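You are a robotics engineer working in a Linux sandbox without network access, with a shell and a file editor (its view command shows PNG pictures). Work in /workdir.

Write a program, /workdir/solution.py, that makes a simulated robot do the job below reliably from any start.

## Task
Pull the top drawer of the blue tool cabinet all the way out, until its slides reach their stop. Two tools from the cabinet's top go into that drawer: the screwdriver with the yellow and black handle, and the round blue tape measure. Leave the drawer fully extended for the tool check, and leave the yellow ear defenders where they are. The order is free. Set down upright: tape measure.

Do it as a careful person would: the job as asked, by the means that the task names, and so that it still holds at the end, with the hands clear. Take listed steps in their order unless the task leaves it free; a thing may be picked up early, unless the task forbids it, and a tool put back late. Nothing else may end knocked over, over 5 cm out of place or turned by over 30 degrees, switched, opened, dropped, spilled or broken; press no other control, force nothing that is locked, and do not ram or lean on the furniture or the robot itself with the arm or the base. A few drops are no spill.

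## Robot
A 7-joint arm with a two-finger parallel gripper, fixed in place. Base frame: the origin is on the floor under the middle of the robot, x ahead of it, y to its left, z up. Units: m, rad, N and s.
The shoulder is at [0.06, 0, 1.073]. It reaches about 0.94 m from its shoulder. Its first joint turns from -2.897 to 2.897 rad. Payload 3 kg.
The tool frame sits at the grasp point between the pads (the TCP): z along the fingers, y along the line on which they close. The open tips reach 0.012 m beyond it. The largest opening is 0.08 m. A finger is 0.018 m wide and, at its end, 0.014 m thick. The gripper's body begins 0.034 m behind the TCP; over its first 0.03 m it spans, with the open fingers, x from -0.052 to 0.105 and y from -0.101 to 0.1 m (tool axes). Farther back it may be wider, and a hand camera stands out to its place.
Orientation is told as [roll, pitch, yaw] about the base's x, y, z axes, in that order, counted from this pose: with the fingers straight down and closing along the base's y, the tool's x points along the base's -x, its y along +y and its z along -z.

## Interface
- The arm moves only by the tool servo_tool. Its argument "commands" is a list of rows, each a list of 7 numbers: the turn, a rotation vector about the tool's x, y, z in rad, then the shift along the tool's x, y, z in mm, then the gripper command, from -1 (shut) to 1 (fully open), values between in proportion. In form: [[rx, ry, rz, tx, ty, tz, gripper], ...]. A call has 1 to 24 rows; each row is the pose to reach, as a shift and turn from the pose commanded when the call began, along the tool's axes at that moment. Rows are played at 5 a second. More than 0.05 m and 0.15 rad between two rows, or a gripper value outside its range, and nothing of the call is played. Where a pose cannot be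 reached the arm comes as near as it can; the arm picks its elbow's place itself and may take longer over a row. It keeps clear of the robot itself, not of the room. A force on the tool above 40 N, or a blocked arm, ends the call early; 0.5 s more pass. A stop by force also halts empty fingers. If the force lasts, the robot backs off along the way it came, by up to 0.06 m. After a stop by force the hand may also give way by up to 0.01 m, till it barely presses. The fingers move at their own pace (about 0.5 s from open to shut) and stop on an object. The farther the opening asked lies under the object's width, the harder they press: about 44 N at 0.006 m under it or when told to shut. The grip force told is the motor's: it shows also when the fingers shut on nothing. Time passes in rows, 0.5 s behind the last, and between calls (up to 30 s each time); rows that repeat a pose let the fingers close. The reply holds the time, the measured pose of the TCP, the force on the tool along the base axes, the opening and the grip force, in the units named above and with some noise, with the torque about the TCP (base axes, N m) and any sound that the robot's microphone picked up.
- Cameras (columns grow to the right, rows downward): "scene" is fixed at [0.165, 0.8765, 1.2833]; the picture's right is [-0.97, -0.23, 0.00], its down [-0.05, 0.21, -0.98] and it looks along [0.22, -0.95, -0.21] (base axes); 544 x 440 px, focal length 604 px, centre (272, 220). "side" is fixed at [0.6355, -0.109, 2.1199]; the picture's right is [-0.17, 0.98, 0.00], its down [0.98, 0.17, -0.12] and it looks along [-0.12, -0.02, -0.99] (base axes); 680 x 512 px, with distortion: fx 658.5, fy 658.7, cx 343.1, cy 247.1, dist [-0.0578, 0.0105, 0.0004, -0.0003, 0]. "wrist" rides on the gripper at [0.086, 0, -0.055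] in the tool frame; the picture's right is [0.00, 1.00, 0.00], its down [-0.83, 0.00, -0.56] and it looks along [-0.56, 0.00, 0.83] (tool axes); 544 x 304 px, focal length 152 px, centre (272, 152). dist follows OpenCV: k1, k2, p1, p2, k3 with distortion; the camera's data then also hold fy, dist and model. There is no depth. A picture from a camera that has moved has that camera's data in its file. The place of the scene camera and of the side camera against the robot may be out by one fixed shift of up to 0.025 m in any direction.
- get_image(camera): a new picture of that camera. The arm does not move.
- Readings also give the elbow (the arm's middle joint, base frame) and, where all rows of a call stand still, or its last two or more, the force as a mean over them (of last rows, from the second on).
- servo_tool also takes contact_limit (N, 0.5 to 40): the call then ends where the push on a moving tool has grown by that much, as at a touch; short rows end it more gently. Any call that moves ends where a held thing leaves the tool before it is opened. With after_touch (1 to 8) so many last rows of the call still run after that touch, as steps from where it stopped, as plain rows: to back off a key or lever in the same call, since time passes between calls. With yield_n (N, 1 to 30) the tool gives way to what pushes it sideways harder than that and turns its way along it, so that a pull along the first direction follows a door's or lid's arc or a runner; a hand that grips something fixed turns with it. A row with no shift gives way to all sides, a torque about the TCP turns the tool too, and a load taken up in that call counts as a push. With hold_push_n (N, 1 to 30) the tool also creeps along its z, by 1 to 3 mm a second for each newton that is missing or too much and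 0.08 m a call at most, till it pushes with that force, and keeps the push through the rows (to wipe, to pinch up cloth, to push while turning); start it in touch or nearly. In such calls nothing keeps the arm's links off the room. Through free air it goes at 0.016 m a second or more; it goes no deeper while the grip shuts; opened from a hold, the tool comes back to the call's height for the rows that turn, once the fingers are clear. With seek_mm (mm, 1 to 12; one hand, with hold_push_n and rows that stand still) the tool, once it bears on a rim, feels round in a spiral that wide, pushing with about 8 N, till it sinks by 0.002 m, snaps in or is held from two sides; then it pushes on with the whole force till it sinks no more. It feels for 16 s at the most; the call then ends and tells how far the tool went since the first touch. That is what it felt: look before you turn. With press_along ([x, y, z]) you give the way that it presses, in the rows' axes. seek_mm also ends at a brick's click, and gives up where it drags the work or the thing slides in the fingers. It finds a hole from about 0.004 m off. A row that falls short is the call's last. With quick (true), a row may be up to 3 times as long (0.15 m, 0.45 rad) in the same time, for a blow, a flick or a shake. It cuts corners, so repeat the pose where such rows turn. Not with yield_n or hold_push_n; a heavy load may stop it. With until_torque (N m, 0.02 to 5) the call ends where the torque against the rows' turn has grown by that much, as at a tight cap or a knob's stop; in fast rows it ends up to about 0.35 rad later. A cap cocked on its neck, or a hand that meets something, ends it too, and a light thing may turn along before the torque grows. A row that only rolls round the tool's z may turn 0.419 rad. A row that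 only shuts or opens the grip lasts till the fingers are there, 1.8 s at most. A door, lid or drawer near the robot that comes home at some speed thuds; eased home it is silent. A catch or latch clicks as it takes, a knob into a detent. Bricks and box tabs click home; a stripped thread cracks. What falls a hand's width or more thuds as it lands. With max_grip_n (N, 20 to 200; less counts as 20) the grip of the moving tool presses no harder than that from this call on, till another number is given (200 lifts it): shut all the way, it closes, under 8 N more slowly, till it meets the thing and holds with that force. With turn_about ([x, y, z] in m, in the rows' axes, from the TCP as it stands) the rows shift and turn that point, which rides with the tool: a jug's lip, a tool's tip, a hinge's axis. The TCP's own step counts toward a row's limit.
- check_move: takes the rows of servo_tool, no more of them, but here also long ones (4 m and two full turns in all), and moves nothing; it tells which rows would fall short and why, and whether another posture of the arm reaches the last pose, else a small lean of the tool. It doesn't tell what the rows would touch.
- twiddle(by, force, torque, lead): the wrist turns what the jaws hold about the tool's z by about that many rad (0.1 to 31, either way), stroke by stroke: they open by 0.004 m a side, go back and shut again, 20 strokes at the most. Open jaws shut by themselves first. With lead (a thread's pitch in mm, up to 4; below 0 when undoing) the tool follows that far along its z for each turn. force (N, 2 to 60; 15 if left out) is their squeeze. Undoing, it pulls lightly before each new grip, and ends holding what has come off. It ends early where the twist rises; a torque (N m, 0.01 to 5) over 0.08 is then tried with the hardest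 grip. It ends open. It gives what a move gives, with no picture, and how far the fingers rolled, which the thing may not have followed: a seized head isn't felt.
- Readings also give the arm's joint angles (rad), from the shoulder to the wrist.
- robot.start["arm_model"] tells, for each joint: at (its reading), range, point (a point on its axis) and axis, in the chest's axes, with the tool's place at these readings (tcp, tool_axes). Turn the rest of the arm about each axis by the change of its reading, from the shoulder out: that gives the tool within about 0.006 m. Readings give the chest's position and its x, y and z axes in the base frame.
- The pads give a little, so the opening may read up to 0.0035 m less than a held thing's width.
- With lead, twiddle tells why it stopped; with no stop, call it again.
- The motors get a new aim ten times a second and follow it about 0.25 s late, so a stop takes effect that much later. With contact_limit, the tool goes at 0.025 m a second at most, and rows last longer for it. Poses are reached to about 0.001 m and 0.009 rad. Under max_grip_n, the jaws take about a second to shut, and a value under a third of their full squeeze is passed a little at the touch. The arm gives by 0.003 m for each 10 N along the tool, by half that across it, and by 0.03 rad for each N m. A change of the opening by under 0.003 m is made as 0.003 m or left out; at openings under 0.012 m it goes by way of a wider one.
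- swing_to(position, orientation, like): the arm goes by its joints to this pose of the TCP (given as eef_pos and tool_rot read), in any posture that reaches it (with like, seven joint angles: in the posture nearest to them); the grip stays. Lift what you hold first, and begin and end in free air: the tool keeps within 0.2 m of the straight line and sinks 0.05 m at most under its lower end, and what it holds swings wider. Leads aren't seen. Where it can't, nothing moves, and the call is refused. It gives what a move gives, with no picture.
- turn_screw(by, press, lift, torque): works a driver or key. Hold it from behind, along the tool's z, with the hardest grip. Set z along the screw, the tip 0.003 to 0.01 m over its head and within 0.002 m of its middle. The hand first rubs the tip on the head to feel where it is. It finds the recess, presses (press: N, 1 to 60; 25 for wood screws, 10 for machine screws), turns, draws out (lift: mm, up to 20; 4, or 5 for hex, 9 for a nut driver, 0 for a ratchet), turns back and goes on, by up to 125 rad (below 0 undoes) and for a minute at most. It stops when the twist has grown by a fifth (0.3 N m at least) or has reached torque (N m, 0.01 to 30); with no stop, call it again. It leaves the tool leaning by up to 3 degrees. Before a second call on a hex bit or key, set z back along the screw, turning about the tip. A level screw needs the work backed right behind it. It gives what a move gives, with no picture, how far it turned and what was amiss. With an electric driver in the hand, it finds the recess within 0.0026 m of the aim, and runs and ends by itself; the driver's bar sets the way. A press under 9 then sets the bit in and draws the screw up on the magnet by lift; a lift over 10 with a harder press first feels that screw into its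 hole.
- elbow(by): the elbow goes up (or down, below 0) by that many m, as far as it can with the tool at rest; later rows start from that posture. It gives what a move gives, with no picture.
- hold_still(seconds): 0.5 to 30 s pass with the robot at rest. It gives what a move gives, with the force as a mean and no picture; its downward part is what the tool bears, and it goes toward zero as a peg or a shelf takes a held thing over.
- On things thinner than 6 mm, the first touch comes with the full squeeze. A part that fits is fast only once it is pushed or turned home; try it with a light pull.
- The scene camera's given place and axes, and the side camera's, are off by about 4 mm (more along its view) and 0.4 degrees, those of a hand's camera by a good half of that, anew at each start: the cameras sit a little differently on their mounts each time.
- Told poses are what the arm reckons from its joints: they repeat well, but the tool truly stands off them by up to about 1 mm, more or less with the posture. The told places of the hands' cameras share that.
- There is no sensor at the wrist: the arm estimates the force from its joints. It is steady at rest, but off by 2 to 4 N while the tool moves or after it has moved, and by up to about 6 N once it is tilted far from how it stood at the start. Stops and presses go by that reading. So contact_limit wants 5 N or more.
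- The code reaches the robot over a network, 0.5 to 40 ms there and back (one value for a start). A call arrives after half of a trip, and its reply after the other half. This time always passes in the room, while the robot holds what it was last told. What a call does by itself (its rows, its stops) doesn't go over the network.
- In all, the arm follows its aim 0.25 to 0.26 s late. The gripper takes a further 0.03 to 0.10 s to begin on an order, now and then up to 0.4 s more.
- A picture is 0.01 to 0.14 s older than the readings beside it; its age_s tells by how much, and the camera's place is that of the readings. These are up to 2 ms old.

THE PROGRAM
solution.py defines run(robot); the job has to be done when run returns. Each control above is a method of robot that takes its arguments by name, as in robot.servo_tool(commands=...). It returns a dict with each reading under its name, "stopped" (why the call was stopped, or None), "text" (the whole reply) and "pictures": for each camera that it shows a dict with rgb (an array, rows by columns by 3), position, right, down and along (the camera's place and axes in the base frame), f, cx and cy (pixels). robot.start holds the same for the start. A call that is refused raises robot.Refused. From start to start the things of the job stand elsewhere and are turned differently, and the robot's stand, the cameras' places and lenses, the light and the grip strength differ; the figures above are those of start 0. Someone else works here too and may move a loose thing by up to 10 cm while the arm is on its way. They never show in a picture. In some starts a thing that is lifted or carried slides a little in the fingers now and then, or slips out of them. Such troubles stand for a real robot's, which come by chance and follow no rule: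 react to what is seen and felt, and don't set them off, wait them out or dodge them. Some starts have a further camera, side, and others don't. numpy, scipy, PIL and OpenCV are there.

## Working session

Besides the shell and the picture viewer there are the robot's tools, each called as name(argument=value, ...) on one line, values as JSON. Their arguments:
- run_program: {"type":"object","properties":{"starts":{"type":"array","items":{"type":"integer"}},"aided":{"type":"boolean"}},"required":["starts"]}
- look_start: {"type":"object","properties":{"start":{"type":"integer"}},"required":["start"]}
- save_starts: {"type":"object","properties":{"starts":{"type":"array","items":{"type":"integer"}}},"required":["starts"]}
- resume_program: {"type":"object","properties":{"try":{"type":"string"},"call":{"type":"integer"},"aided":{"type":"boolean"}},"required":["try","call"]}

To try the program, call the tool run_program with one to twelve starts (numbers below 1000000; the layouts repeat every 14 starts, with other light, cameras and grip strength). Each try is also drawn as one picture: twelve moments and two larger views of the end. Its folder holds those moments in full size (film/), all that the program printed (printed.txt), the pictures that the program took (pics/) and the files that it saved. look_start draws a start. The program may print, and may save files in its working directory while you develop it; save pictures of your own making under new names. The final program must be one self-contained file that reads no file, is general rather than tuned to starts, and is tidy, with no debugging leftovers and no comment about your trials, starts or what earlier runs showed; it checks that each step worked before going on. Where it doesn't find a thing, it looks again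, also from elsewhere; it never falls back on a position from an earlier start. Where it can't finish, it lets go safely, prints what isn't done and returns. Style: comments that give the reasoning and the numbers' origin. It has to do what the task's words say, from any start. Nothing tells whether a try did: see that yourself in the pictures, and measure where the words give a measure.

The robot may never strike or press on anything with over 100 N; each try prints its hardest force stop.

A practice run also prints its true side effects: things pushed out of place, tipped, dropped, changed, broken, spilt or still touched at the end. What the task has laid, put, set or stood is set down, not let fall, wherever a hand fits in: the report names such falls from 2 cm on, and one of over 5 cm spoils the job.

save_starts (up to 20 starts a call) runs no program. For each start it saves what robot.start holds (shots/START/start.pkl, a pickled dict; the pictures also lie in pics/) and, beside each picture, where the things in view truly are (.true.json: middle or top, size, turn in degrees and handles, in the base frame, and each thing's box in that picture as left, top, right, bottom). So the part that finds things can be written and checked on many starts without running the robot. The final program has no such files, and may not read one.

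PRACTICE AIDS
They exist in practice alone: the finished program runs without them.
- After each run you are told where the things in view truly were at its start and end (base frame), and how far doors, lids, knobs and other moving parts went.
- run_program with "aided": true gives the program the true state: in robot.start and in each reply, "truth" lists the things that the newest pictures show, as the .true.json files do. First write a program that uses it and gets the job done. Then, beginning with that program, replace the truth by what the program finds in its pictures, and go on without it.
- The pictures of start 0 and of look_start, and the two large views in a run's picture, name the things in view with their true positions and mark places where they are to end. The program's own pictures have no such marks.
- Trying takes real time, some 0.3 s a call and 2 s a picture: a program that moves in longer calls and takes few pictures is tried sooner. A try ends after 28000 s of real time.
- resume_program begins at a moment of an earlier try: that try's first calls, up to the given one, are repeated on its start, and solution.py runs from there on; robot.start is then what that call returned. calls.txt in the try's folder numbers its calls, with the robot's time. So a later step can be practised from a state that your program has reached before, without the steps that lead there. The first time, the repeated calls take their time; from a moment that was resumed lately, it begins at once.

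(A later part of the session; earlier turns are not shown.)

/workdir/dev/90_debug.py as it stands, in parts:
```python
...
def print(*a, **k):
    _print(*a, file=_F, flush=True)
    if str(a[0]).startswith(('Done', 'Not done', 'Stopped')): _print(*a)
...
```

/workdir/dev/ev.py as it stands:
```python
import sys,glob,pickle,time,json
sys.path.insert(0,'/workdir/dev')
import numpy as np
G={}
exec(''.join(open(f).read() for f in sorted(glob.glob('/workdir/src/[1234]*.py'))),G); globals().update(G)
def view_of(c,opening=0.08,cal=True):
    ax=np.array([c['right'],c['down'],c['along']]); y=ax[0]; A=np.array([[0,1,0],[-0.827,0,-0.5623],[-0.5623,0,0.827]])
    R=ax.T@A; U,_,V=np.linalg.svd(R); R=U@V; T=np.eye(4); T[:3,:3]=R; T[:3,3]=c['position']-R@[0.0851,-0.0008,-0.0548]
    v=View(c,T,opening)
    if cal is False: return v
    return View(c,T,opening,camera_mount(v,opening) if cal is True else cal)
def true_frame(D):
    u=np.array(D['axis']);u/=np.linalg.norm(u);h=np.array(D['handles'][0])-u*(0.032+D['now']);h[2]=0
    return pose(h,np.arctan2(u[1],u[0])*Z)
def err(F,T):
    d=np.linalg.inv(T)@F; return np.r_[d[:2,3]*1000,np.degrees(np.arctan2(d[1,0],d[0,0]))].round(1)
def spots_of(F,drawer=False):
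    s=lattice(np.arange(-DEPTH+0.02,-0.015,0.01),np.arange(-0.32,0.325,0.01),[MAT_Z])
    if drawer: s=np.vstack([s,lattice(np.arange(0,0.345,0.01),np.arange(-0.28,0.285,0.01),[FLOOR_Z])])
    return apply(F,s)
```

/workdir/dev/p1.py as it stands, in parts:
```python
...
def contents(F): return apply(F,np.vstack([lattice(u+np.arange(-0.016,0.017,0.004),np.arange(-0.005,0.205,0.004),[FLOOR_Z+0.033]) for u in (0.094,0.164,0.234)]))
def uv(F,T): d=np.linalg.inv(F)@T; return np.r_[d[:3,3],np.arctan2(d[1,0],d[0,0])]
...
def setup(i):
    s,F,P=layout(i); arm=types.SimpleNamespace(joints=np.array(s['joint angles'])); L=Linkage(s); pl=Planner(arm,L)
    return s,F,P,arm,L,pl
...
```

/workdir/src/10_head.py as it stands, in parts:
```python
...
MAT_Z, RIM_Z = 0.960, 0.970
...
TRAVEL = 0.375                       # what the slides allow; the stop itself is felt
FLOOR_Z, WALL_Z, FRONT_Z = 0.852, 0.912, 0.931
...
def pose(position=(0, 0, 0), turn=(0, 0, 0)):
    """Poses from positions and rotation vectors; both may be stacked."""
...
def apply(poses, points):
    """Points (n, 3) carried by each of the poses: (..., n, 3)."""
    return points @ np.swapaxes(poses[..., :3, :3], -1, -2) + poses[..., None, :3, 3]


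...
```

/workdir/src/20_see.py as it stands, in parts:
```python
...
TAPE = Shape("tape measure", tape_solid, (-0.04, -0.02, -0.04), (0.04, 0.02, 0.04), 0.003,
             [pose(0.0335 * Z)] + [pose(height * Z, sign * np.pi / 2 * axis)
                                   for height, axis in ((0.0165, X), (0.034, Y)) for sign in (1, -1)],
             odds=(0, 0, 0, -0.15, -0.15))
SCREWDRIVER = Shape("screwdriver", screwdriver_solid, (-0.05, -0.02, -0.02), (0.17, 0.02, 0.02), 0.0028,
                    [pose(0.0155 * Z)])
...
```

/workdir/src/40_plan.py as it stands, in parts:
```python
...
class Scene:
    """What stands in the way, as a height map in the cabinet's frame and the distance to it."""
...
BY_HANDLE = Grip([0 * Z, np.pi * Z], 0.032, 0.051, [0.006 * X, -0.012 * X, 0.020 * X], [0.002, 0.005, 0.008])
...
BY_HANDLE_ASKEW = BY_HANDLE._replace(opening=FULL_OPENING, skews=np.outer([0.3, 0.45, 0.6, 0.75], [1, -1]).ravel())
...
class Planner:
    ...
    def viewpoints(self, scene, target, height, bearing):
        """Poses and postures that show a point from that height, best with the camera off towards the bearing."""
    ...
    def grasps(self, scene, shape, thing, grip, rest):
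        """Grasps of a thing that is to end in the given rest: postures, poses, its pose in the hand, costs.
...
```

run_program(starts=[2038,2039,2040,2041,2042,2043,2044,2045,2046,2047,2048,2049])

```text
start 2038: the program ran to its end; ended at 218 s after 113 calls; force stops 0; side effects: none; picture: runs/033_start2038/film.png
truly, at the start (base frame, m): top tool cabinet drawer middle [0.671, 0.35, 0.872], slid to 0.0 (shut 0.0, open 0.375); flat screwdriver middle [0.574, 0.16, 0.975], turned 90.0 degrees; tape measure middle [0.681, 0.178, 0.993], turned -147.0 degrees
truly, at the end (base frame, m): top tool cabinet drawer middle [0.296, 0.35, 0.872], slid to 0.375 (shut 0.0, open 0.375); flat screwdriver middle [0.346, 0.537, 0.867], turned -179.0 degrees; top tool cabinet drawer inside top [0.386, 0.35, 0.852], turned -90.0 degrees; tape measure middle [0.269, 0.425, 0.886], turned 0.0 degrees; ear defenders middle [0.724, 0.5, 1.001], turned 20.0 degrees
truly, parts that move: top tool cabinet drawer slides from 0 (shut) to 375 (open) mm: 0 at the start, 0 to 375 on the way, 375 at the end; second tool cabinet drawer slides from 0 (shut) to 375 (open) mm: 0 at the start, 0 to 0 on the way, 0 at the end; third tool cabinet drawer slides from 0 (shut) to 375 (open) mm: 0 at the start, 0 to 0 on the way, 0 at the end; fourth tool cabinet drawer slides from 0 (shut) to 375 (open) mm: 0 at the start, 0 to 0 on the way, 0 at the end
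Done: the drawer is out at its stop, with the screwdriver and the upright tape measure in it.

start 2039: the program ran to its end; ended at 319 s after 165 calls; force stops 0; side effects: none; picture: runs/033_start2039/film.png
truly, at the start (base frame, m): top tool cabinet drawer middle [0.671, 0.4, 0.872], slid to 0.0 (shut 0.0, open 0.375); flat screwdriver middle [0.65, 0.334, 0.975], turned 78.0 degrees; tape measure middle [0.851, 0.098, 0.993], turned 164.0 degrees
truly, at the end (base frame, m): top tool cabinet drawer middle [0.296, 0.4, 0.872], slid to 0.375 (shut 0.0, open 0.375); flat screwdriver middle [0.325, 0.595, 0.867], turned 151.0 degrees; top tool cabinet drawer inside top [0.386, 0.4, 0.852], turned -90.0 degrees; tape measure middle [0.257, 0.446, 0.886], turned 180.0 degrees
truly, parts that move: top tool cabinet drawer slides from 0 (shut) to 375 (open) mm: 0 at the start, 0 to 375 on the way, 375 at the end; second tool cabinet drawer slides from 0 (shut) to 375 (open) mm: 0 at the start, 0 to 0 on the way, 0 at the end; third tool cabinet drawer slides from 0 (shut) to 375 (open) mm: 0 at the start, 0 to 0 on the way, 0 at the end; fourth tool cabinet drawer slides from 0 (shut) to 375 (open) mm: 0 at the start, 0 to 0 on the way, 0 at the end
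Setback: the arm did not get where it was sent (stopped in row 3: the held thing left the tool; the commanded pose is now the measured one); looking again.
Setback: the arm did not get where it was sent (stopped in row 3: the held thing left the tool; the commanded pose is now the measured one); looking again.
Done: the drawer is out at its stop, with the screwdriver and the upright tape measure in it.

start 2040: the program ran to its end; ended at 218 s after 112 calls; force stops 0; side effects: none; picture: runs/033_start2040/film.png
truly, at the start (base frame, m): top tool cabinet drawer middle [0.671, 0.35, 0.872], slid to 0.0 (shut 0.0, open 0.375); flat screwdriver middle [0.697, 0.315, 0.975], turned 15.0 degrees; tape measure middle [0.871, 0.214, 0.993], turned 126.0 degrees; ear defenders middle [0.724, 0.5, 1.001], turned 20.0 degrees; second tool cabinet drawer middle [0.671, 0.35, 0.779], slid to 0.0 (shut 0.0, open 0.375)
truly, at the end (base frame, m): top tool cabinet drawer middle [0.296, 0.35, 0.872], slid to 0.375 (shut 0.0, open 0.375); flat screwdriver middle [0.396, 0.44, 0.867], turned -30.0 degrees; top tool cabinet drawer inside top [0.386, 0.35, 0.852], turned -90.0 degrees; tape measure middle [0.48, 0.499, 0.886], turned 180.0 degrees; ear defenders middle [0.724, 0.5, 1.001], turned 20.0 degrees
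truly, parts that move: top tool cabinet drawer slides from 0 (shut) to 375 (open) mm: 0 at the start, 0 to 375 on the way, 375 at the end; second tool cabinet drawer slides from 0 (shut) to 375 (open) mm: 0 at the start, 0 to 0 on the way, 0 at the end; third tool cabinet drawer slides from 0 (shut) to 375 (open) mm: 0 at the start, 0 to 0 on the way, 0 at the end; fourth tool cabinet drawer slides from 0 (shut) to 375 (open) mm: 0 at the start, 0 to 0 on the way, 0 at the end
Done: the drawer is out at its stop, with the screwdriver and the upright tape measure in it.

start 2041: the program ran to its end; ended at 220 s after 112 calls; force stops 0; side effects: none; picture: runs/033_start2041/film.png
truly, at the start (base frame, m): top tool cabinet drawer middle [0.722, 0.126, 0.872], slid to 0.0 (shut 0.0, open 0.375); flat screwdriver middle [0.671, 0.142, 0.975], turned -148.0 degrees; tape measure middle [0.745, -0.183, 0.993], turned 93.0 degrees
truly, at the end (base frame, m): top tool cabinet drawer middle [0.457, 0.392, 0.872], slid to 0.375 (shut 0.0, open 0.375); flat screwdriver middle [0.539, 0.406, 0.867], turned -60.0 degrees; top tool cabinet drawer inside top [0.52, 0.328, 0.852], turned -135.0 degrees; tape measure middle [0.68, 0.351, 0.886], turned 135.0 degrees; ear defenders middle [0.924, 0.136, 1.001], turned -25.0 degrees
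truly, parts that move: top tool cabinet drawer slides from 0 (shut) to 375 (open) mm: 0 at the start, 0 to 375 on the way, 375 at the end; second tool cabinet drawer slides from 0 (shut) to 375 (open) mm: 0 at the start, 0 to 0 on the way, 0 at the end; third tool cabinet drawer slides from 0 (shut) to 375 (open) mm: 0 at the start, 0 to 0 on the way, 0 at the end; fourth tool cabinet drawer slides from 0 (shut) to 375 (open) mm: 0 at the start, 0 to 0 on the way, 0 at the end
Done: the drawer is out at its stop, with the screwdriver and the upright tape measure in it.

start 2042: the program ran to its end; ended at 378 s after 184 calls; force stops 0; side effects: shop flat screwdriver was dropped, not set down; picture: runs/033_start2042/film.png
truly, at the start (base frame, m): top tool cabinet drawer middle [0.35, -0.621, 0.872], slid to 0.0 (shut 0.0, open 0.375); flat screwdriver middle [0.182, -0.661, 0.975], turned 65.0 degrees; tape measure middle [0.197, -0.837, 0.993], turned 4.0 degrees
truly, at the end (base frame, m): top tool cabinet drawer middle [0.35, -0.246, 0.872], slid to 0.375 (shut 0.0, open 0.375); flat screwdriver middle [0.404, -0.407, 0.867], turned 135.0 degrees; top tool cabinet drawer inside top [0.35, -0.336, 0.852], turned -180.0 degrees; tape measure middle [0.609, -0.356, 0.886], turned 90.0 degrees; cross screwdriver middle [0.25, -0.396, 0.867], turned 0.0 degrees
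truly, parts that move: top tool cabinet drawer slides from 0 (shut) to 375 (open) mm: 0 at the start, 0 to 375 on the way, 375 at the end; second tool cabinet drawer slides from 0 (shut) to 375 (open) mm: 0 at the start, 0 to 0 on the way, 0 at the end; third tool cabinet drawer slides from 0 (shut) to 375 (open) mm: 0 at the start, 0 to 0 on the way, 0 at the end; fourth tool cabinet drawer slides from 0 (shut) to 375 (open) mm: 0 at the start, 0 to 0 on the way, 0 at the end
Setback: the arm did not get where it was sent (stopped in row 5: the held thing left the tool; the commanded pose is now the measured one); looking again.
Setback: the arm has no way to get there; looking again.
Setback: the arm has no way to get there; looking again.
Setback: the arm has no way to get there; looking again.
Setback: the arm has no way to get there; looking again.
Setback: the arm has no way to get there; looking again.
Not done: the screwdriver fell into the drawer and could not be taken up to be set down.

start 2043: the program ran to its end; ended at 343 s after 183 calls; force stops 0; side effects: none; picture: runs/033_start2043/film.png
truly, at the start (base frame, m): top tool cabinet drawer middle [0.621, 0.35, 0.872], slid to 0.0 (shut 0.0, open 0.375); flat screwdriver middle [0.75, 0.169, 0.975], turned 174.0 degrees; tape measure middle [0.591, 0.346, 0.993], turned 39.0 degrees
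truly, at the end (base frame, m): top tool cabinet drawer middle [0.279, 0.35, 0.872], slid to 0.3418 (shut 0.0, open 0.375); flat screwdriver middle [0.329, 0.504, 0.867], turned 179.0 degrees; top tool cabinet drawer inside top [0.369, 0.35, 0.852], turned -90.0 degrees; tape measure middle [0.224, 0.411, 0.886], turned 0.0 degrees; ear defenders middle [0.868, 0.5, 1.001], turned 20.0 degrees
truly, parts that move: top tool cabinet drawer slides from 0 (shut) to 375 (open) mm: 0 at the start, 0 to 342 on the way, 341.8 at the end; second tool cabinet drawer slides from 0 (shut) to 375 (open) mm: 0 at the start, 0 to 0 on the way, 0 at the end; third tool cabinet drawer slides from 0 (shut) to 375 (open) mm: 0 at the start, 0 to 0 on the way, 0 at the end; fourth tool cabinet drawer slides from 0 (shut) to 375 (open) mm: 0 at the start, 0 to 0 on the way, 0 at the end
Setback: the drawer sticks before its stop; looking again.
Setback: the arm did not get where it was sent (stopped in row 3: the held thing left the tool; the commanded pose is now the measured one); looking again.
Setback: the arm did not get where it was sent (stopped in row 5: the held thing left the tool; the commanded pose is now the measured one); looking again.
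Not done: something bars the drawer's way 0.031 m before its slides' stop.

start 2044: the program ran to its end; ended at 266 s after 139 calls; force stops 0; side effects: none; picture: runs/033_start2044/film.png
truly, at the start (base frame, m): top tool cabinet drawer middle [0.722, -0.227, 0.872], slid to 0.0 (shut 0.0, open 0.375); flat screwdriver middle [0.785, -0.404, 0.975], turned -29.0 degrees; tape measure middle [0.645, -0.444, 0.993], turned 46.0 degrees
truly, at the end (base frame, m): top tool cabinet drawer middle [0.457, 0.038, 0.872], slid to 0.375 (shut 0.0, open 0.375); flat screwdriver middle [0.652, 0.103, 0.867], turned -45.0 degrees; top tool cabinet drawer inside top [0.52, -0.025, 0.852], turned -135.0 degrees; tape measure middle [0.6, -0.038, 0.886], turned 135.0 degrees; ear defenders middle [0.946, -0.239, 1.001], turned -25.0 degrees; cross screwdriver middle [0.492, -0.139, 0.867], turned 45.0 degrees
truly, parts that move: top tool cabinet drawer slides from 0 (shut) to 375 (open) mm: 0 at the start, 0 to 375 on the way, 375 at the end; second tool cabinet drawer slides from 0 (shut) to 375 (open) mm: 0 at the start, 0 to 0 on the way, 0 at the end; third tool cabinet drawer slides from 0 (shut) to 375 (open) mm: 0 at the start, 0 to 0 on the way, 0 at the end; fourth tool cabinet drawer slides from 0 (shut) to 375 (open) mm: 0 at the start, 0 to 0 on the way, 0 at the end
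Setback: the arm did not get where it was sent (stopped in row 3: the held thing left the tool; the commanded pose is now the measured one); looking again.
Done: the drawer is out at its stop, with the screwdriver and the upright tape measure in it.

start 2045: the program ran to its end; ended at 221 s after 113 calls; force stops 0; side effects: none; picture: runs/033_start2045/film.png
truly, at the start (base frame, m): top tool cabinet drawer middle [0.671, 0.4, 0.872], slid to 0.0 (shut 0.0, open 0.375); flat screwdriver middle [0.73, 0.146, 0.975], turned 46.0 degrees; tape measure middle [0.803, 0.297, 0.993], turned 4.0 degrees
truly, at the end (base frame, m): top tool cabinet drawer middle [0.296, 0.4, 0.872], slid to 0.375 (shut 0.0, open 0.375); flat screwdriver middle [0.348, 0.565, 0.867], turned -180.0 degrees; top tool cabinet drawer inside top [0.386, 0.4, 0.852], turned -90.0 degrees; tape measure middle [0.271, 0.475, 0.886], turned -151.0 degrees; ear defenders middle [0.714, 0.55, 1.001], turned 20.0 degrees
truly, parts that move: top tool cabinet drawer slides from 0 (shut) to 375 (open) mm: 0 at the start, 0 to 375 on the way, 375 at the end; second tool cabinet drawer slides from 0 (shut) to 375 (open) mm: 0 at the start, 0 to 0 on the way, 0 at the end; third tool cabinet drawer slides from 0 (shut) to 375 (open) mm: 0 at the start, 0 to 0 on the way, 0 at the end; fourth tool cabinet drawer slides from 0 (shut) to 375 (open) mm: 0 at the start, 0 to 0 on the way, 0 at the end
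Done: the drawer is out at its stop, with the screwdriver and the upright tape measure in it.

start 2046: the program ran to its end; ended at 218 s after 112 calls; force stops 0; side effects: none; picture: runs/033_start2046/film.png
truly, at the start (base frame, m): top tool cabinet drawer middle [0.722, -0.227, 0.872], slid to 0.0 (shut 0.0, open 0.375); flat screwdriver middle [0.704, -0.467, 0.975], turned 61.0 degrees; tape measure middle [0.678, -0.179, 0.993], turned -28.0 degrees
truly, at the end (base frame, m): top tool cabinet drawer middle [0.457, 0.038, 0.872], slid to 0.375 (shut 0.0, open 0.375); flat screwdriver middle [0.59, 0.034, 0.867], turned 135.0 degrees; top tool cabinet drawer inside top [0.52, -0.025, 0.852], turned -135.0 degrees; tape measure middle [0.539, 0.173, 0.886], turned -45.0 degrees; ear defenders middle [0.929, -0.16, 1.001], turned -25.0 degrees; cross screwdriver middle [0.492, -0.139, 0.867], turned 45.0 degrees
truly, parts that move: top tool cabinet drawer slides from 0 (shut) to 375 (open) mm: 0 at the start, 0 to 375 on the way, 375 at the end; second tool cabinet drawer slides from 0 (shut) to 375 (open) mm: 0 at the start, 0 to 0 on the way, 0 at the end; third tool cabinet drawer slides from 0 (shut) to 375 (open) mm: 0 at the start, 0 to 0 on the way, 0 at the end; fourth tool cabinet drawer slides from 0 (shut) to 375 (open) mm: 0 at the start, 0 to 0 on the way, 0 at the end
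Done: the drawer is out at its stop, with the screwdriver and the upright tape measure in it.

start 2047: the program ran to its end; ended at 224 s after 113 calls; force stops 0; side effects: none; picture: runs/033_start2047/film.png
truly, at the start (base frame, m): top tool cabinet drawer middle [0.722, 0.268, 0.872], slid to 0.0 (shut 0.0, open 0.375); flat screwdriver middle [0.822, 0.023, 0.975], turned -133.0 degrees; tape measure middle [0.624, 0.169, 0.993], turned -129.0 degrees
truly, at the end (base frame, m): top tool cabinet drawer middle [0.457, 0.533, 0.872], slid to 0.375 (shut 0.0, open 0.375); flat screwdriver middle [0.598, 0.563, 0.867], turned -91.0 degrees; top tool cabinet drawer inside top [0.52, 0.47, 0.852], turned -135.0 degrees; tape measure middle [0.429, 0.582, 0.886], turned -45.0 degrees; ear defenders middle [1.0, 0.202, 1.001], turned -25.0 degrees
truly, parts that move: top tool cabinet drawer slides from 0 (shut) to 375 (open) mm: 0 at the start, 0 to 375 on the way, 375 at the end; second tool cabinet drawer slides from 0 (shut) to 375 (open) mm: 0 at the start, 0 to 0 on the way, 0 at the end; third tool cabinet drawer slides from 0 (shut) to 375 (open) mm: 0 at the start, 0 to 0 on the way, 0 at the end; fourth tool cabinet drawer slides from 0 (shut) to 375 (open) mm: 0 at the start, 0 to 0 on the way, 0 at the end
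Done: the drawer is out at its stop, with the screwdriver and the upright tape measure in it.

start 2048: the program ran to its end; ended at 322 s after 164 calls; force stops 0; side effects: none; picture: runs/033_start2048/film.png
truly, at the start (base frame, m): top tool cabinet drawer middle [0.621, 0.4, 0.872], slid to 0.0 (shut 0.0, open 0.375); flat screwdriver middle [0.581, 0.249, 0.975], turned 119.0 degrees; tape measure middle [0.809, 0.195, 0.993], turned 147.0 degrees
truly, at the end (base frame, m): top tool cabinet drawer middle [0.246, 0.4, 0.872], slid to 0.375 (shut 0.0, open 0.375); flat screwdriver middle [0.295, 0.566, 0.859], turned 180.0 degrees; top tool cabinet drawer inside top [0.336, 0.4, 0.852], turned -90.0 degrees; tape measure middle [0.22, 0.476, 0.886], turned 180.0 degrees; ear defenders middle [0.788, 0.55, 1.001], turned 20.0 degrees
truly, parts that move: top tool cabinet drawer slides from 0 (shut) to 375 (open) mm: 0 at the start, 0 to 375 on the way, 375 at the end; second tool cabinet drawer slides from 0 (shut) to 375 (open) mm: 0 at the start, 0 to 0 on the way, 0 at the end; third tool cabinet drawer slides from 0 (shut) to 375 (open) mm: 0 at the start, 0 to 0 on the way, 0 at the end; fourth tool cabinet drawer slides from 0 (shut) to 375 (open) mm: 0 at the start, 0 to 0 on the way, 0 at the end
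Setback: the arm did not get where it was sent (stopped in row 3: the held thing left the tool; the commanded pose is now the measured one); looking again.
Setback: the screwdriver is not between the jaws; looking again.
Done: the drawer is out at its stop, with the screwdriver and the upright tape measure in it.

start 2049: the program ran to its end; ended at 227 s after 116 calls; force stops 0; side effects: none; picture: runs/033_start2049/film.png
truly, at the start (base frame, m): top tool cabinet drawer middle [0.671, 0.3, 0.872], slid to 0.0 (shut 0.0, open 0.375); flat screwdriver middle [0.777, 0.054, 0.975], turned 27.0 degrees; tape measure middle [0.605, 0.228, 0.993], turned -72.0 degrees
truly, at the end (base frame, m): top tool cabinet drawer middle [0.296, 0.3, 0.872], slid to 0.375 (shut 0.0, open 0.375); flat screwdriver middle [0.347, 0.376, 0.867], turned -180.0 degrees; top tool cabinet drawer inside top [0.386, 0.3, 0.852], turned -90.0 degrees; tape measure middle [0.391, 0.542, 0.886], turned -75.0 degrees; cross screwdriver middle [0.446, 0.2, 0.867], turned 90.0 degrees
truly, parts that move: top tool cabinet drawer slides from 0 (shut) to 375 (open) mm: 0 at the start, 0 to 375 on the way, 375 at the end; second tool cabinet drawer slides from 0 (shut) to 375 (open) mm: 0 at the start, 0 to 0 on the way, 0 at the end; third tool cabinet drawer slides from 0 (shut) to 375 (open) mm: 0 at the start, 0 to 0 on the way, 0 at the end; fourth tool cabinet drawer slides from 0 (shut) to 375 (open) mm: 0 at the start, 0 to 0 on the way, 0 at the end
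Done: the drawer is out at its stop, with the screwdriver and the upright tape measure in it.
```

View /workdir/runs/033_start2042/film.png

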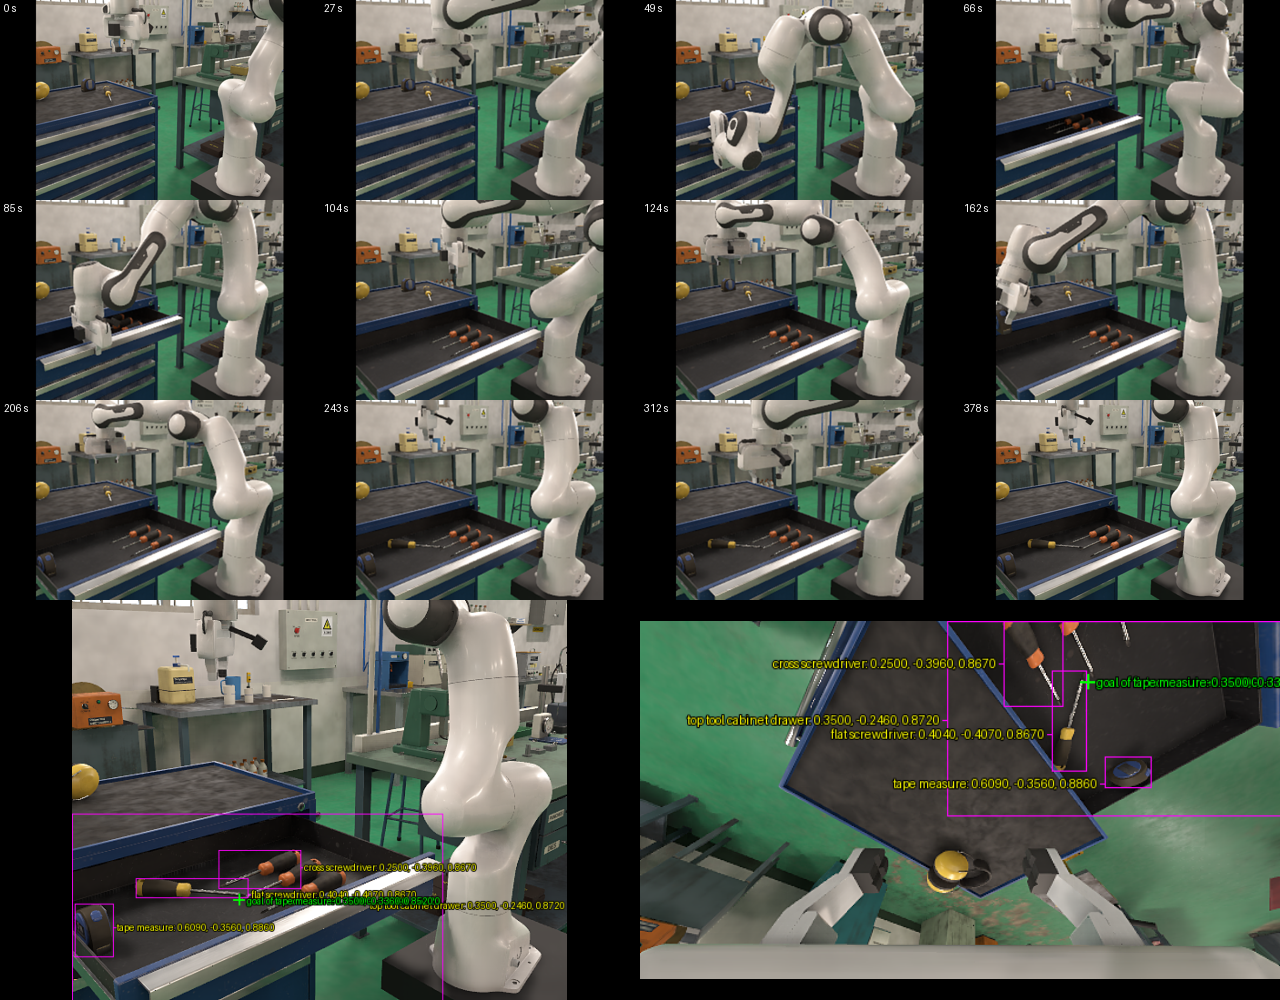

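```bash
cd /workdir && cat dev/c2.py; cat dev/91_lay.py; ls dev; sed -n 80,130p runs/033_start2042/calls.txt | cut -c1-160
```

```text
from p1 import *
# coverage: tools moved by up to 10 cm on the top; a tape or screwdriver fallen into the drawer near the face
kind=sys.argv[1]; n=int(sys.argv[2]); ok=tot=0
def name(g): return [k for k,v in G.items() if v is g][0]
def can(pl,S,sh,T):
    """best plan via the planner's own entry point"""
    return pl.transfers(S,sh,T)
for i in map(int,sys.argv[3:]):
    rng=np.random.default_rng(i)
    s,F,P,arm,L,pl=setup(i)
    sh=SCREWDRIVER if kind in('driver','driverfell') else TAPE
    if sh is SCREWDRIVER: P[TAPE]=F@pose((0.28,-0.23,FLOOR_Z+0.0335))
    S=Scene(F,TRAVEL,np.vstack([apply(p,x.fine.points) for x,p in P.items() if x is not sh]+[contents(F)]))
    c=apply(F,np.array([[-0.23,0,MAT_Z]]))[0]; b=np.arctan2(*(L.shoulder-c)[1::-1]); arm.joints=pl.viewpoints(S,c,0.33,b+0.6)[0][0]
    k=0; tries=0
    while k<n and tries<3000:
        tries+=1
        if kind in('driver','tape'):
            out=(P[sh][:3,3]-L.shoulder); a=np.arctan2(out[1],out[0])+rng.uniform(-1.2,1.2)
            T=shifted(P[sh],rng.uniform(0.06,0.10)*np.array([np.cos(a),np.sin(a),0]))
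            if length((T[:3,3]-L.shoulder)[:2])<0.78: 
                if tries>200 and k==0: break
                continue
        else:
            T=F@pose((rng.uniform(0.015,0.06 if sh is TAPE else 0.11),rng.uniform(-0.2,0.05),FLOOR_Z),rng.random()*7*Z)@sh.rests[0]
        q=apply(T,sh.coarse.points)
        if kind in('driver','tape'):
            if S.distance(q).min()<0.002 or (S.floor(q)!=MAT_Z).any(): continue
        elif S.distance(q[apply(S.inverse,q)[:,0]>0.01]).min(initial=1)<0.001 or apply(S.inverse,q)[:,0].min()<-0.03: continue
        k+=1; tot+=1; t1=time.time(); tr=can(pl,S,sh,T)
        line='%d %s r%.3f:'%(i,uv(F,T)[[0,1,3]],length((T[:3,3]-L.shoulder)[:2]))
        if tr:
            ok+=1; pp=tr[0]; g=pp.path[2]; d=(g@pp.held)@np.linalg.inv(T); load=hand(pp.grip.opening,pp.grip.width)
            line+=' %s n%d c%.0f tilt %.0f skew %.2f room %.0f'%(name(pp.grip),len(tr),pp.cost,np.degrees(np.arccos(-g[2,2]-1e-9)),np.arctan2(d[1,0],d[0,0]),1000*S.room(apply(g,load[:,:3]),load[:,3]))
        else: line+=' NONE'
        print(line,'%.0fs'%(time.time()-t1),flush=True)
print(kind,ok,tot)

# ---- development: lay the tape measure on a face first
_tr0, _goals0, _LAID = Planner.transfers, Planner.goals, []
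def _tr1(self, scene, shape, thing):
    if shape is not TAPE or thing[2, 2] < 0.5 or _LAID and _LAID[-1] == 'seen':
        if shape is TAPE: _LAID.append('seen')
        return _tr0(self, scene, shape, thing)
    _LAID.append('asked')
    rng = np.random.default_rng(int(abs(thing[0, 3] + _J[0].mount.sum()) * 1e6))
    for _ in range(12):
        floor, rest, yaw = [TOP, DRAWER][rng.integers(2)], TAPE.rests[rng.integers(1, 3)], rng.random() * 6.28
        def goals(s, sc, sh, fl, rs):
            p, c = _goals0(s, sc, sh, fl, rs); k = (p[:, 0, 0] * np.cos(yaw) + p[:, 1, 0] * np.sin(yaw) > 0.9) & (c < 12)
            if not k.any(): raise NoWay('x')
            return p[k], 0 * c[k]
        Planner.goals = goals
        try: return self._transfers(scene, TAPE, thing, BY_ENDS, floor, rest)
        except NoWay: pass
        finally: Planner.goals = _goals0
    return []
Planner.transfers = _tr1
90_debug.py
91_lay.py
92_block.py
E.npy
base.py
c1.py
c2.py
c3.py
e1.py
e2.py
e3.py
e4.py
e5.py
e6.py
e7.py
e8.py
ev.py
ev.sh
h1.py
h2.py
kin_test.py
log.sh
m2032.png
mont.py
o_a.txt
o_b.txt
o_dfell1.txt
o_driver0.txt
o_driver1.txt
o_fell0.txt
o_fell1.txt
p1.py
p2.py
p3.py
p4.py
r1.py
src_v4
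sub.py
t1.py
t2.py
t3.py
t4.py
t5.py
t6.py
t7.py
t8.py
tri.py
80 167.9 s servo_tool
81 169.7 s servo_tool
82 170.6 s servo_tool
83 173.4 s servo_tool
84 175.9 s swing_to
85 177.0 s hold_still
86 177.0 s get_image
87 179.8 s swing_to
88 180.8 s hold_still
89 180.9 s get_image
90 184.0 s swing_to
91 185.1 s hold_still
92 185.1 s get_image
93 187.3 s swing_to
94 188.4 s hold_still
95 188.4 s get_image
96 206.1 s swing_to
97 206.1 s check_move
98 207.2 s servo_tool
99 208.8 s servo_tool
100 209.8 s hold_still
101 209.8 s get_image
102 210.9 s servo_tool
103 215.4 s servo_tool
104 216.6 s servo_tool
105 217.7 s servo_tool
106 221.7 s servo_tool
107 223.2 s servo_tool
108 224.3 s servo_tool
109 226.0 s servo_tool
110 227.4 s servo_tool
111 228.7 s servo_tool
112 230.4 s swing_to
113 231.4 s hold_still
114 231.4 s get_image
115 234.3 s swing_to
116 235.3 s hold_still
117 235.3 s get_image
118 238.4 s swing_to
119 239.5 s hold_still
120 239.5 s get_image
121 241.8 s swing_to
122 242.8 s hold_still
123 242.8 s get_image
124 257.0 s swing_to
125 258.0 s hold_still
126 258.1 s get_image
127 260.8 s swing_to
128 261.8 s hold_still
129 261.9 s get_image
130 265.0 s swing_to
```

```bash
cd /workdir && cat dev/p1.py dev/base.py; nproc; cat shots/0/pics/*wrist.true.json | head -80
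```

```text
from ev import *
import types
np.set_printoptions(precision=2,suppress=True,linewidth=200)
def layout(i):
    th={}
    for k in (i,i+14,i+28):
        for f in glob.glob(f'/workdir/shots/{k}/pics/*.true.json'):
            for t in json.load(open(f))['things']: th.setdefault(t['name'],t)
    s=pickle.load(open(f'/workdir/shots/{i}/start.pkl','rb')); F=true_frame(th['top tool cabinet drawer']); P={}
    t=th['tape measure']; P[TAPE]=pose(t['centre'],np.radians(t['yaw'])*Z)
    t=th['flat screwdriver']; P[SCREWDRIVER]=pose(t['handles'][0],np.radians(t['yaw'])*Z)
    if 'ear defenders' in th: t=th['ear defenders']; P[DEFENDERS]=pose(t['centre'],np.radians(t['yaw'])*Z)@pose((0,-0.05,0))
    return s,F,P
def contents(F): return apply(F,np.vstack([lattice(u+np.arange(-0.016,0.017,0.004),np.arange(-0.005,0.205,0.004),[FLOOR_Z+0.033]) for u in (0.094,0.164,0.234)]))
def uv(F,T): d=np.linalg.inv(F)@T; return np.r_[d[:3,3],np.arctan2(d[1,0],d[0,0])]
def gname(g): return [k for k in ('BY_FACES','BY_ENDS','BY_FOOT','BY_HANDLE') if G[k] is g][0]
def show(F,p,P):
    g=p.path[2]; goal=p.path[-1]@p.held
    return '%s cost %.1f tilt %.0f/%.0f at %s lift %.2f goal %s up %.0f q %s'%(gname(p.grip),p.cost,np.degrees(np.arccos(-g[2,2])),np.degrees(np.arccos(-p.path[-1][2,2]-1e-9)),(np.linalg.inv(P)@g)[:3,3]*1000,p.path[3][2,3]-g[2,3],uv(F,goal),goal[2,2],p.joints)
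def setup(i):
    s,F,P=layout(i); arm=types.SimpleNamespace(joints=np.array(s['joint angles'])); L=Linkage(s); pl=Planner(arm,L)
    return s,F,P,arm,L,pl
if __name__=='__main__':
  for i in map(int,sys.argv[1:]):
    s,F,P,arm,L,pl=setup(i)
    pts=lambda ex=None:[apply(p,sh.fine.points) for sh,p in P.items() if sh is not ex]
    t0=time.time(); SS=[Scene(F,e,np.vstack(pts())) for e in np.linspace(0,TRAVEL,4)]; A,B=SS[0],SS[-1]; t1=time.time()
    print('==',i,'robot at',apply(np.linalg.inv(F),L.shoulder[None])[0],round(t1-t0,1))
    c=apply(F,np.array([[-0.23,0,MAT_Z]]))[0]; b=np.arctan2(*(L.shoulder-c)[1::-1]); vp=pl.viewpoints(A,c,0.33,b+0.6); t2=time.time(); arm.joints=vp[0][0]
    try:
        pu=pl.pulls(SS); t3=time.time(); print(' pull',len(pu),round(t3-t2,1),uv(F,pu[0].path[2]),pu[0].joints)
    except Setback as e: print(' pull',e)
    arm.joints=pl.viewpoints(B,c,0.33,b+0.6)[0][0]
    for sh in (TAPE,SCREWDRIVER):
        t0=time.time(); S=Scene(F,TRAVEL,np.vstack(pts(sh)+[contents(F)]))
        tr=pl.transfers(S,sh,P[sh])
        print(' ',sh.name,uv(F,P[sh]),len(tr),round(time.time()-t0,1))
        if tr:
            p=tr[0]; print('    ',show(F,p,P[sh])); P[sh]=p.path[-1]@p.held
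import numpy as np, pickle, cv2
from scipy.spatial.transform import Rotation as Rot
R0=np.diag([-1.,1,-1])
def rot_of(s): return Rot.from_euler('xyz',s['tool_rot']).as_matrix()@R0
def rpy_of(R): return Rot.from_matrix(R@R0).as_euler('xyz')
def Rz(a): return Rot.from_rotvec([0,0,a]).as_matrix()
class Arm:
    def __init__(s,robot):
        s.r=robot; s.s=robot.start; s.sync(); s.g=1.0; s.log=[]
    def sync(s):
        s.p=np.array(s.s['eef_pos']); s.R=rot_of(s.s)
    def rows(s,p,R,g,step=0.04,rs=0.13):
        d=s.R.T@(np.array(p)-s.p); w=Rot.from_matrix(s.R.T@R).as_rotvec()
        n=max(1,int(np.ceil(max(np.linalg.norm(d)/step,np.linalg.norm(w)/rs))))
        return [[*(w*k/n),*(d*1000*k/n),g] for k in range(1,n+1)]
    def move(s,p=None,R=None,g=None,step=0.04,rs=0.13,**kw):
        p=s.p if p is None else np.array(p,float); R=s.R if R is None else R; s.g=s.g if g is None else g
        while True:
            rows=s.rows(p,R,s.g,step,rs); part=[[float(x) for x in r] for r in rows[:24]]
            s.s=s.r.servo_tool(commands=part,**kw)
            l=np.array(part[-1]); s.p=s.p+s.R@l[3:6]/1000; s.R=s.R@Rot.from_rotvec(l[:3]).as_matrix()
            err=np.linalg.norm(s.p-s.s['eef_pos'])
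            if err>0.004 and not s.s['stopped']: print('move',np.round(s.p,4),'got',s.s['eef_pos'],'F',s.s['force'],'q',s.s['joint angles'],'stop',s.s['stopped'])
            if s.s['stopped'] or err>0.01:
                s.sync(); return False
            if len(rows)<=24: return True
    def pic(s,cam='wrist',tag=''):
        r=s.r.get_image(camera=cam); p=r['pictures'][cam]; s.log.append((tag,cam,p,{k:v for k,v in r.items() if k not in('pictures',cam)}))
        return p
    def save(s,n='log.pkl'): pickle.dump(s.log,open(n,'wb'))
def truth(s):
    t=s['truth']
    return {x['name']:x for x in (t if isinstance(t,list) else t['things'])}
def tool(zdir,xdir):
    z=np.array(zdir,float); z/=np.linalg.norm(z); x=np.array(xdir,float); x-=z*(x@z); x/=np.linalg.norm(x)
    return np.c_[x,np.cross(z,x),z]
Z=np.array([0,0,1.]); S=np.array([0.06,0,1.073])
def chain(a,poses):
    return [[*map(float,Rot.from_matrix(a.R.T@R).as_rotvec()),*map(float,a.R.T@(p-a.p)*1000),1.0] for p,R in poses]
def look(a,t,h,sw,tag,lean=0.45):
    r=t-S; r[2]=0; r/=np.linalg.norm(r); d=Rz(sw)@r
    p=t-d*(h*lean-0.086)+Z*(h-0.055); rel=p-S; dz=rel[2]+0.207; rel[2]=0; n=np.linalg.norm(rel)
    m=np.clip(n,0.3,np.sqrt(0.69**2-dz**2)+0.088); p=p+rel/n*(m-n)
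    a.move(p,tool(-Z,-d),1); a.pic(tag=tag)
2
{"time_s": 0.0, "things": [{"name": "top tool cabinet drawer", "centre": [0.722, -0.227, 0.872], "handles": [[0.607, -0.112, 0.912]], "moves": "slides", "axis": [-0.71, 0.71, 0.0], "now": 0.0, "shut_open": [0.0, 0.375], "box": [102, 67, 317, 218]}, {"name": "flat screwdriver", "centre": [0.785, -0.404, 0.975], "size": [0.214, 0.034, 0.031], "yaw": -29.0, "tilt": 0, "foot_top_z": [0.96, 0.991], "handles": [[0.732, -0.375, 0.975]], "box": [147, 195, 164, 233]}, {"name": "tape measure", "centre": [0.645, -0.444, 0.993], "size": [0.072, 0.032, 0.067], "yaw": 46.0, "tilt": 1, "foot_top_z": [0.96, 1.027], "box": [79, 171, 133, 209]}]}
```

```bash
cd /workdir/dev && cat ev.py | head -20; cat > c4.py <<'EOF'
from p1 import *
# map: screwdriver (or tape rest k) in the drawer by distance from the face and angle; only the grasp stage
i=int(sys.argv[1]); v=float(sys.argv[2])
s,F,P,arm,L,pl=setup(i); sh=SCREWDRIVER
P[TAPE]=F@pose((0.28,-0.23,FLOOR_Z+0.0335))
S=Scene(F,TRAVEL,np.vstack([apply(p,x.fine.points) for x,p in P.items() if x is not sh]+[contents(F)]))
c=apply(F,np.array([[-0.23,0,MAT_Z]]))[0]; b=np.arctan2(*(L.shoulder-c)[1::-1]); arm.joints=pl.viewpoints(S,c,0.33,b+0.6)[0][0]
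print('robot',apply(S.inverse,L.shoulder[None]))
if i==12:
    T=pose((0.404,-0.407,0.8675),np.radians(135)*Z)@pose(-0.06*X); print('2042',uv(F,T))
    for g in (BY_HANDLE,BY_HANDLE_ASKEW):
        try: r=pl.grasps(S,sh,T,g,sh.rests[0]); print(len(r[0]),r[3][:3])
        except NoWay:
            import traceback; traceback.print_exc(limit=2)
for a in range(-150,151,15):
    line='%5d '%a
    for u in (0.02,0.03,0.04,0.05,0.06,0.07,0.08,0.09,0.10):
        T=F@pose((u,v,FLOOR_Z),np.radians(a)*Z)@sh.rests[0]
        if apply(S.inverse@T,sh.coarse.points)[:,0].min()<-0.045: line+='  -'; continue
        k='  X'
        for n,g in (('  h',BY_HANDLE),('  a',BY_HANDLE_ASKEW)):
            try: pl.grasps(S,sh,T,g,sh.rests[0]); k=n; break
            except NoWay: pass
        line+=k
    print(line,flush=True)
EOF
time python c4.py 12 -0.1
```

```text
import sys,glob,pickle,time,json
sys.path.insert(0,'/workdir/dev')
import numpy as np
G={}
exec(''.join(open(f).read() for f in sorted(glob.glob('/workdir/src/[1234]*.py'))),G); globals().update(G)
def view_of(c,opening=0.08,cal=True):
    ax=np.array([c['right'],c['down'],c['along']]); y=ax[0]; A=np.array([[0,1,0],[-0.827,0,-0.5623],[-0.5623,0,0.827]])
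    R=ax.T@A; U,_,V=np.linalg.svd(R); R=U@V; T=np.eye(4); T[:3,:3]=R; T[:3,3]=c['position']-R@[0.0851,-0.0008,-0.0548]
    v=View(c,T,opening)
    if cal is False: return v
    return View(c,T,opening,camera_mount(v,opening) if cal is True else cal)
def true_frame(D):
    u=np.array(D['axis']);u/=np.linalg.norm(u);h=np.array(D['handles'][0])-u*(0.032+D['now']);h[2]=0
    return pose(h,np.arctan2(u[1],u[0])*Z)
def err(F,T):
    d=np.linalg.inv(T)@F; return np.r_[d[:2,3]*1000,np.degrees(np.arctan2(d[1,0],d[0,0]))].round(1)
def spots_of(F,drawer=False):
    s=lattice(np.arange(-DEPTH+0.02,-0.015,0.01),np.arange(-0.32,0.325,0.01),[MAT_Z])
    if drawer: s=np.vstack([s,lattice(np.arange(0,0.345,0.01),np.arange(-0.28,0.285,0.01),[FLOOR_Z])])
    return apply(F,s)
robot [[0.49 0.29 1.07]]
2042 [ 0.04 -0.1   0.87  0.79]
4 [13.23 13.27 13.48]
 -150   -  -  -  -  -  -  -  -  -
 -135   -  -  -  -  -  -  h  h  h
 -120   -  -  -  X  a  a  a  h  h
 -105   X  X  X  X  X  X  X  h  h
  -90   X  X  X  X  X  X  X  h  h
  -75   X  X  X  X  X  a  a  h  h
  -60   X  X  X  X  a  a  h  h  h
  -45   a  X  X  a  h  h  h  h  h
  -30   a  a  h  h  h  h  h  h  h
  -15   h  h  h  h  h  h  h  h  h
    0   h  h  h  h  h  h  h  h  h
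   15   a  h  h  h  h  h  h  h  h
   30   a  a  X  h  h  h  h  h  h
   45   a  a  a  a  a  h  h  h  h
   60   X  X  X  X  a  a  a  h  h
   75   X  X  X  X  X  X  X  X  h
   90   X  X  X  X  X  X  a  h  h
  105   X  X  X  X  X  X  X  h  h
  120   -  -  -  X  a  a  h  h  h
  135   -  -  -  -  -  -  h  h  h
  150   -  -  -  -  -  -  -  -  -Traceback (most recent call last):
  File "/workdir/dev/c4.py", line 12, in <module>
    try: r=pl.grasps(S,sh,T,g,sh.rests[0]); print(len(r[0]),r[3][:3])
           ~~~~~~~~~^^^^^^^^^^^^^^^^^^^^^^
  File "<string>", line 935, in grasps
NoWay: the arm has no way to get there

real	1m58.720s
user	1m40.723s
sys	0m15.142s
```

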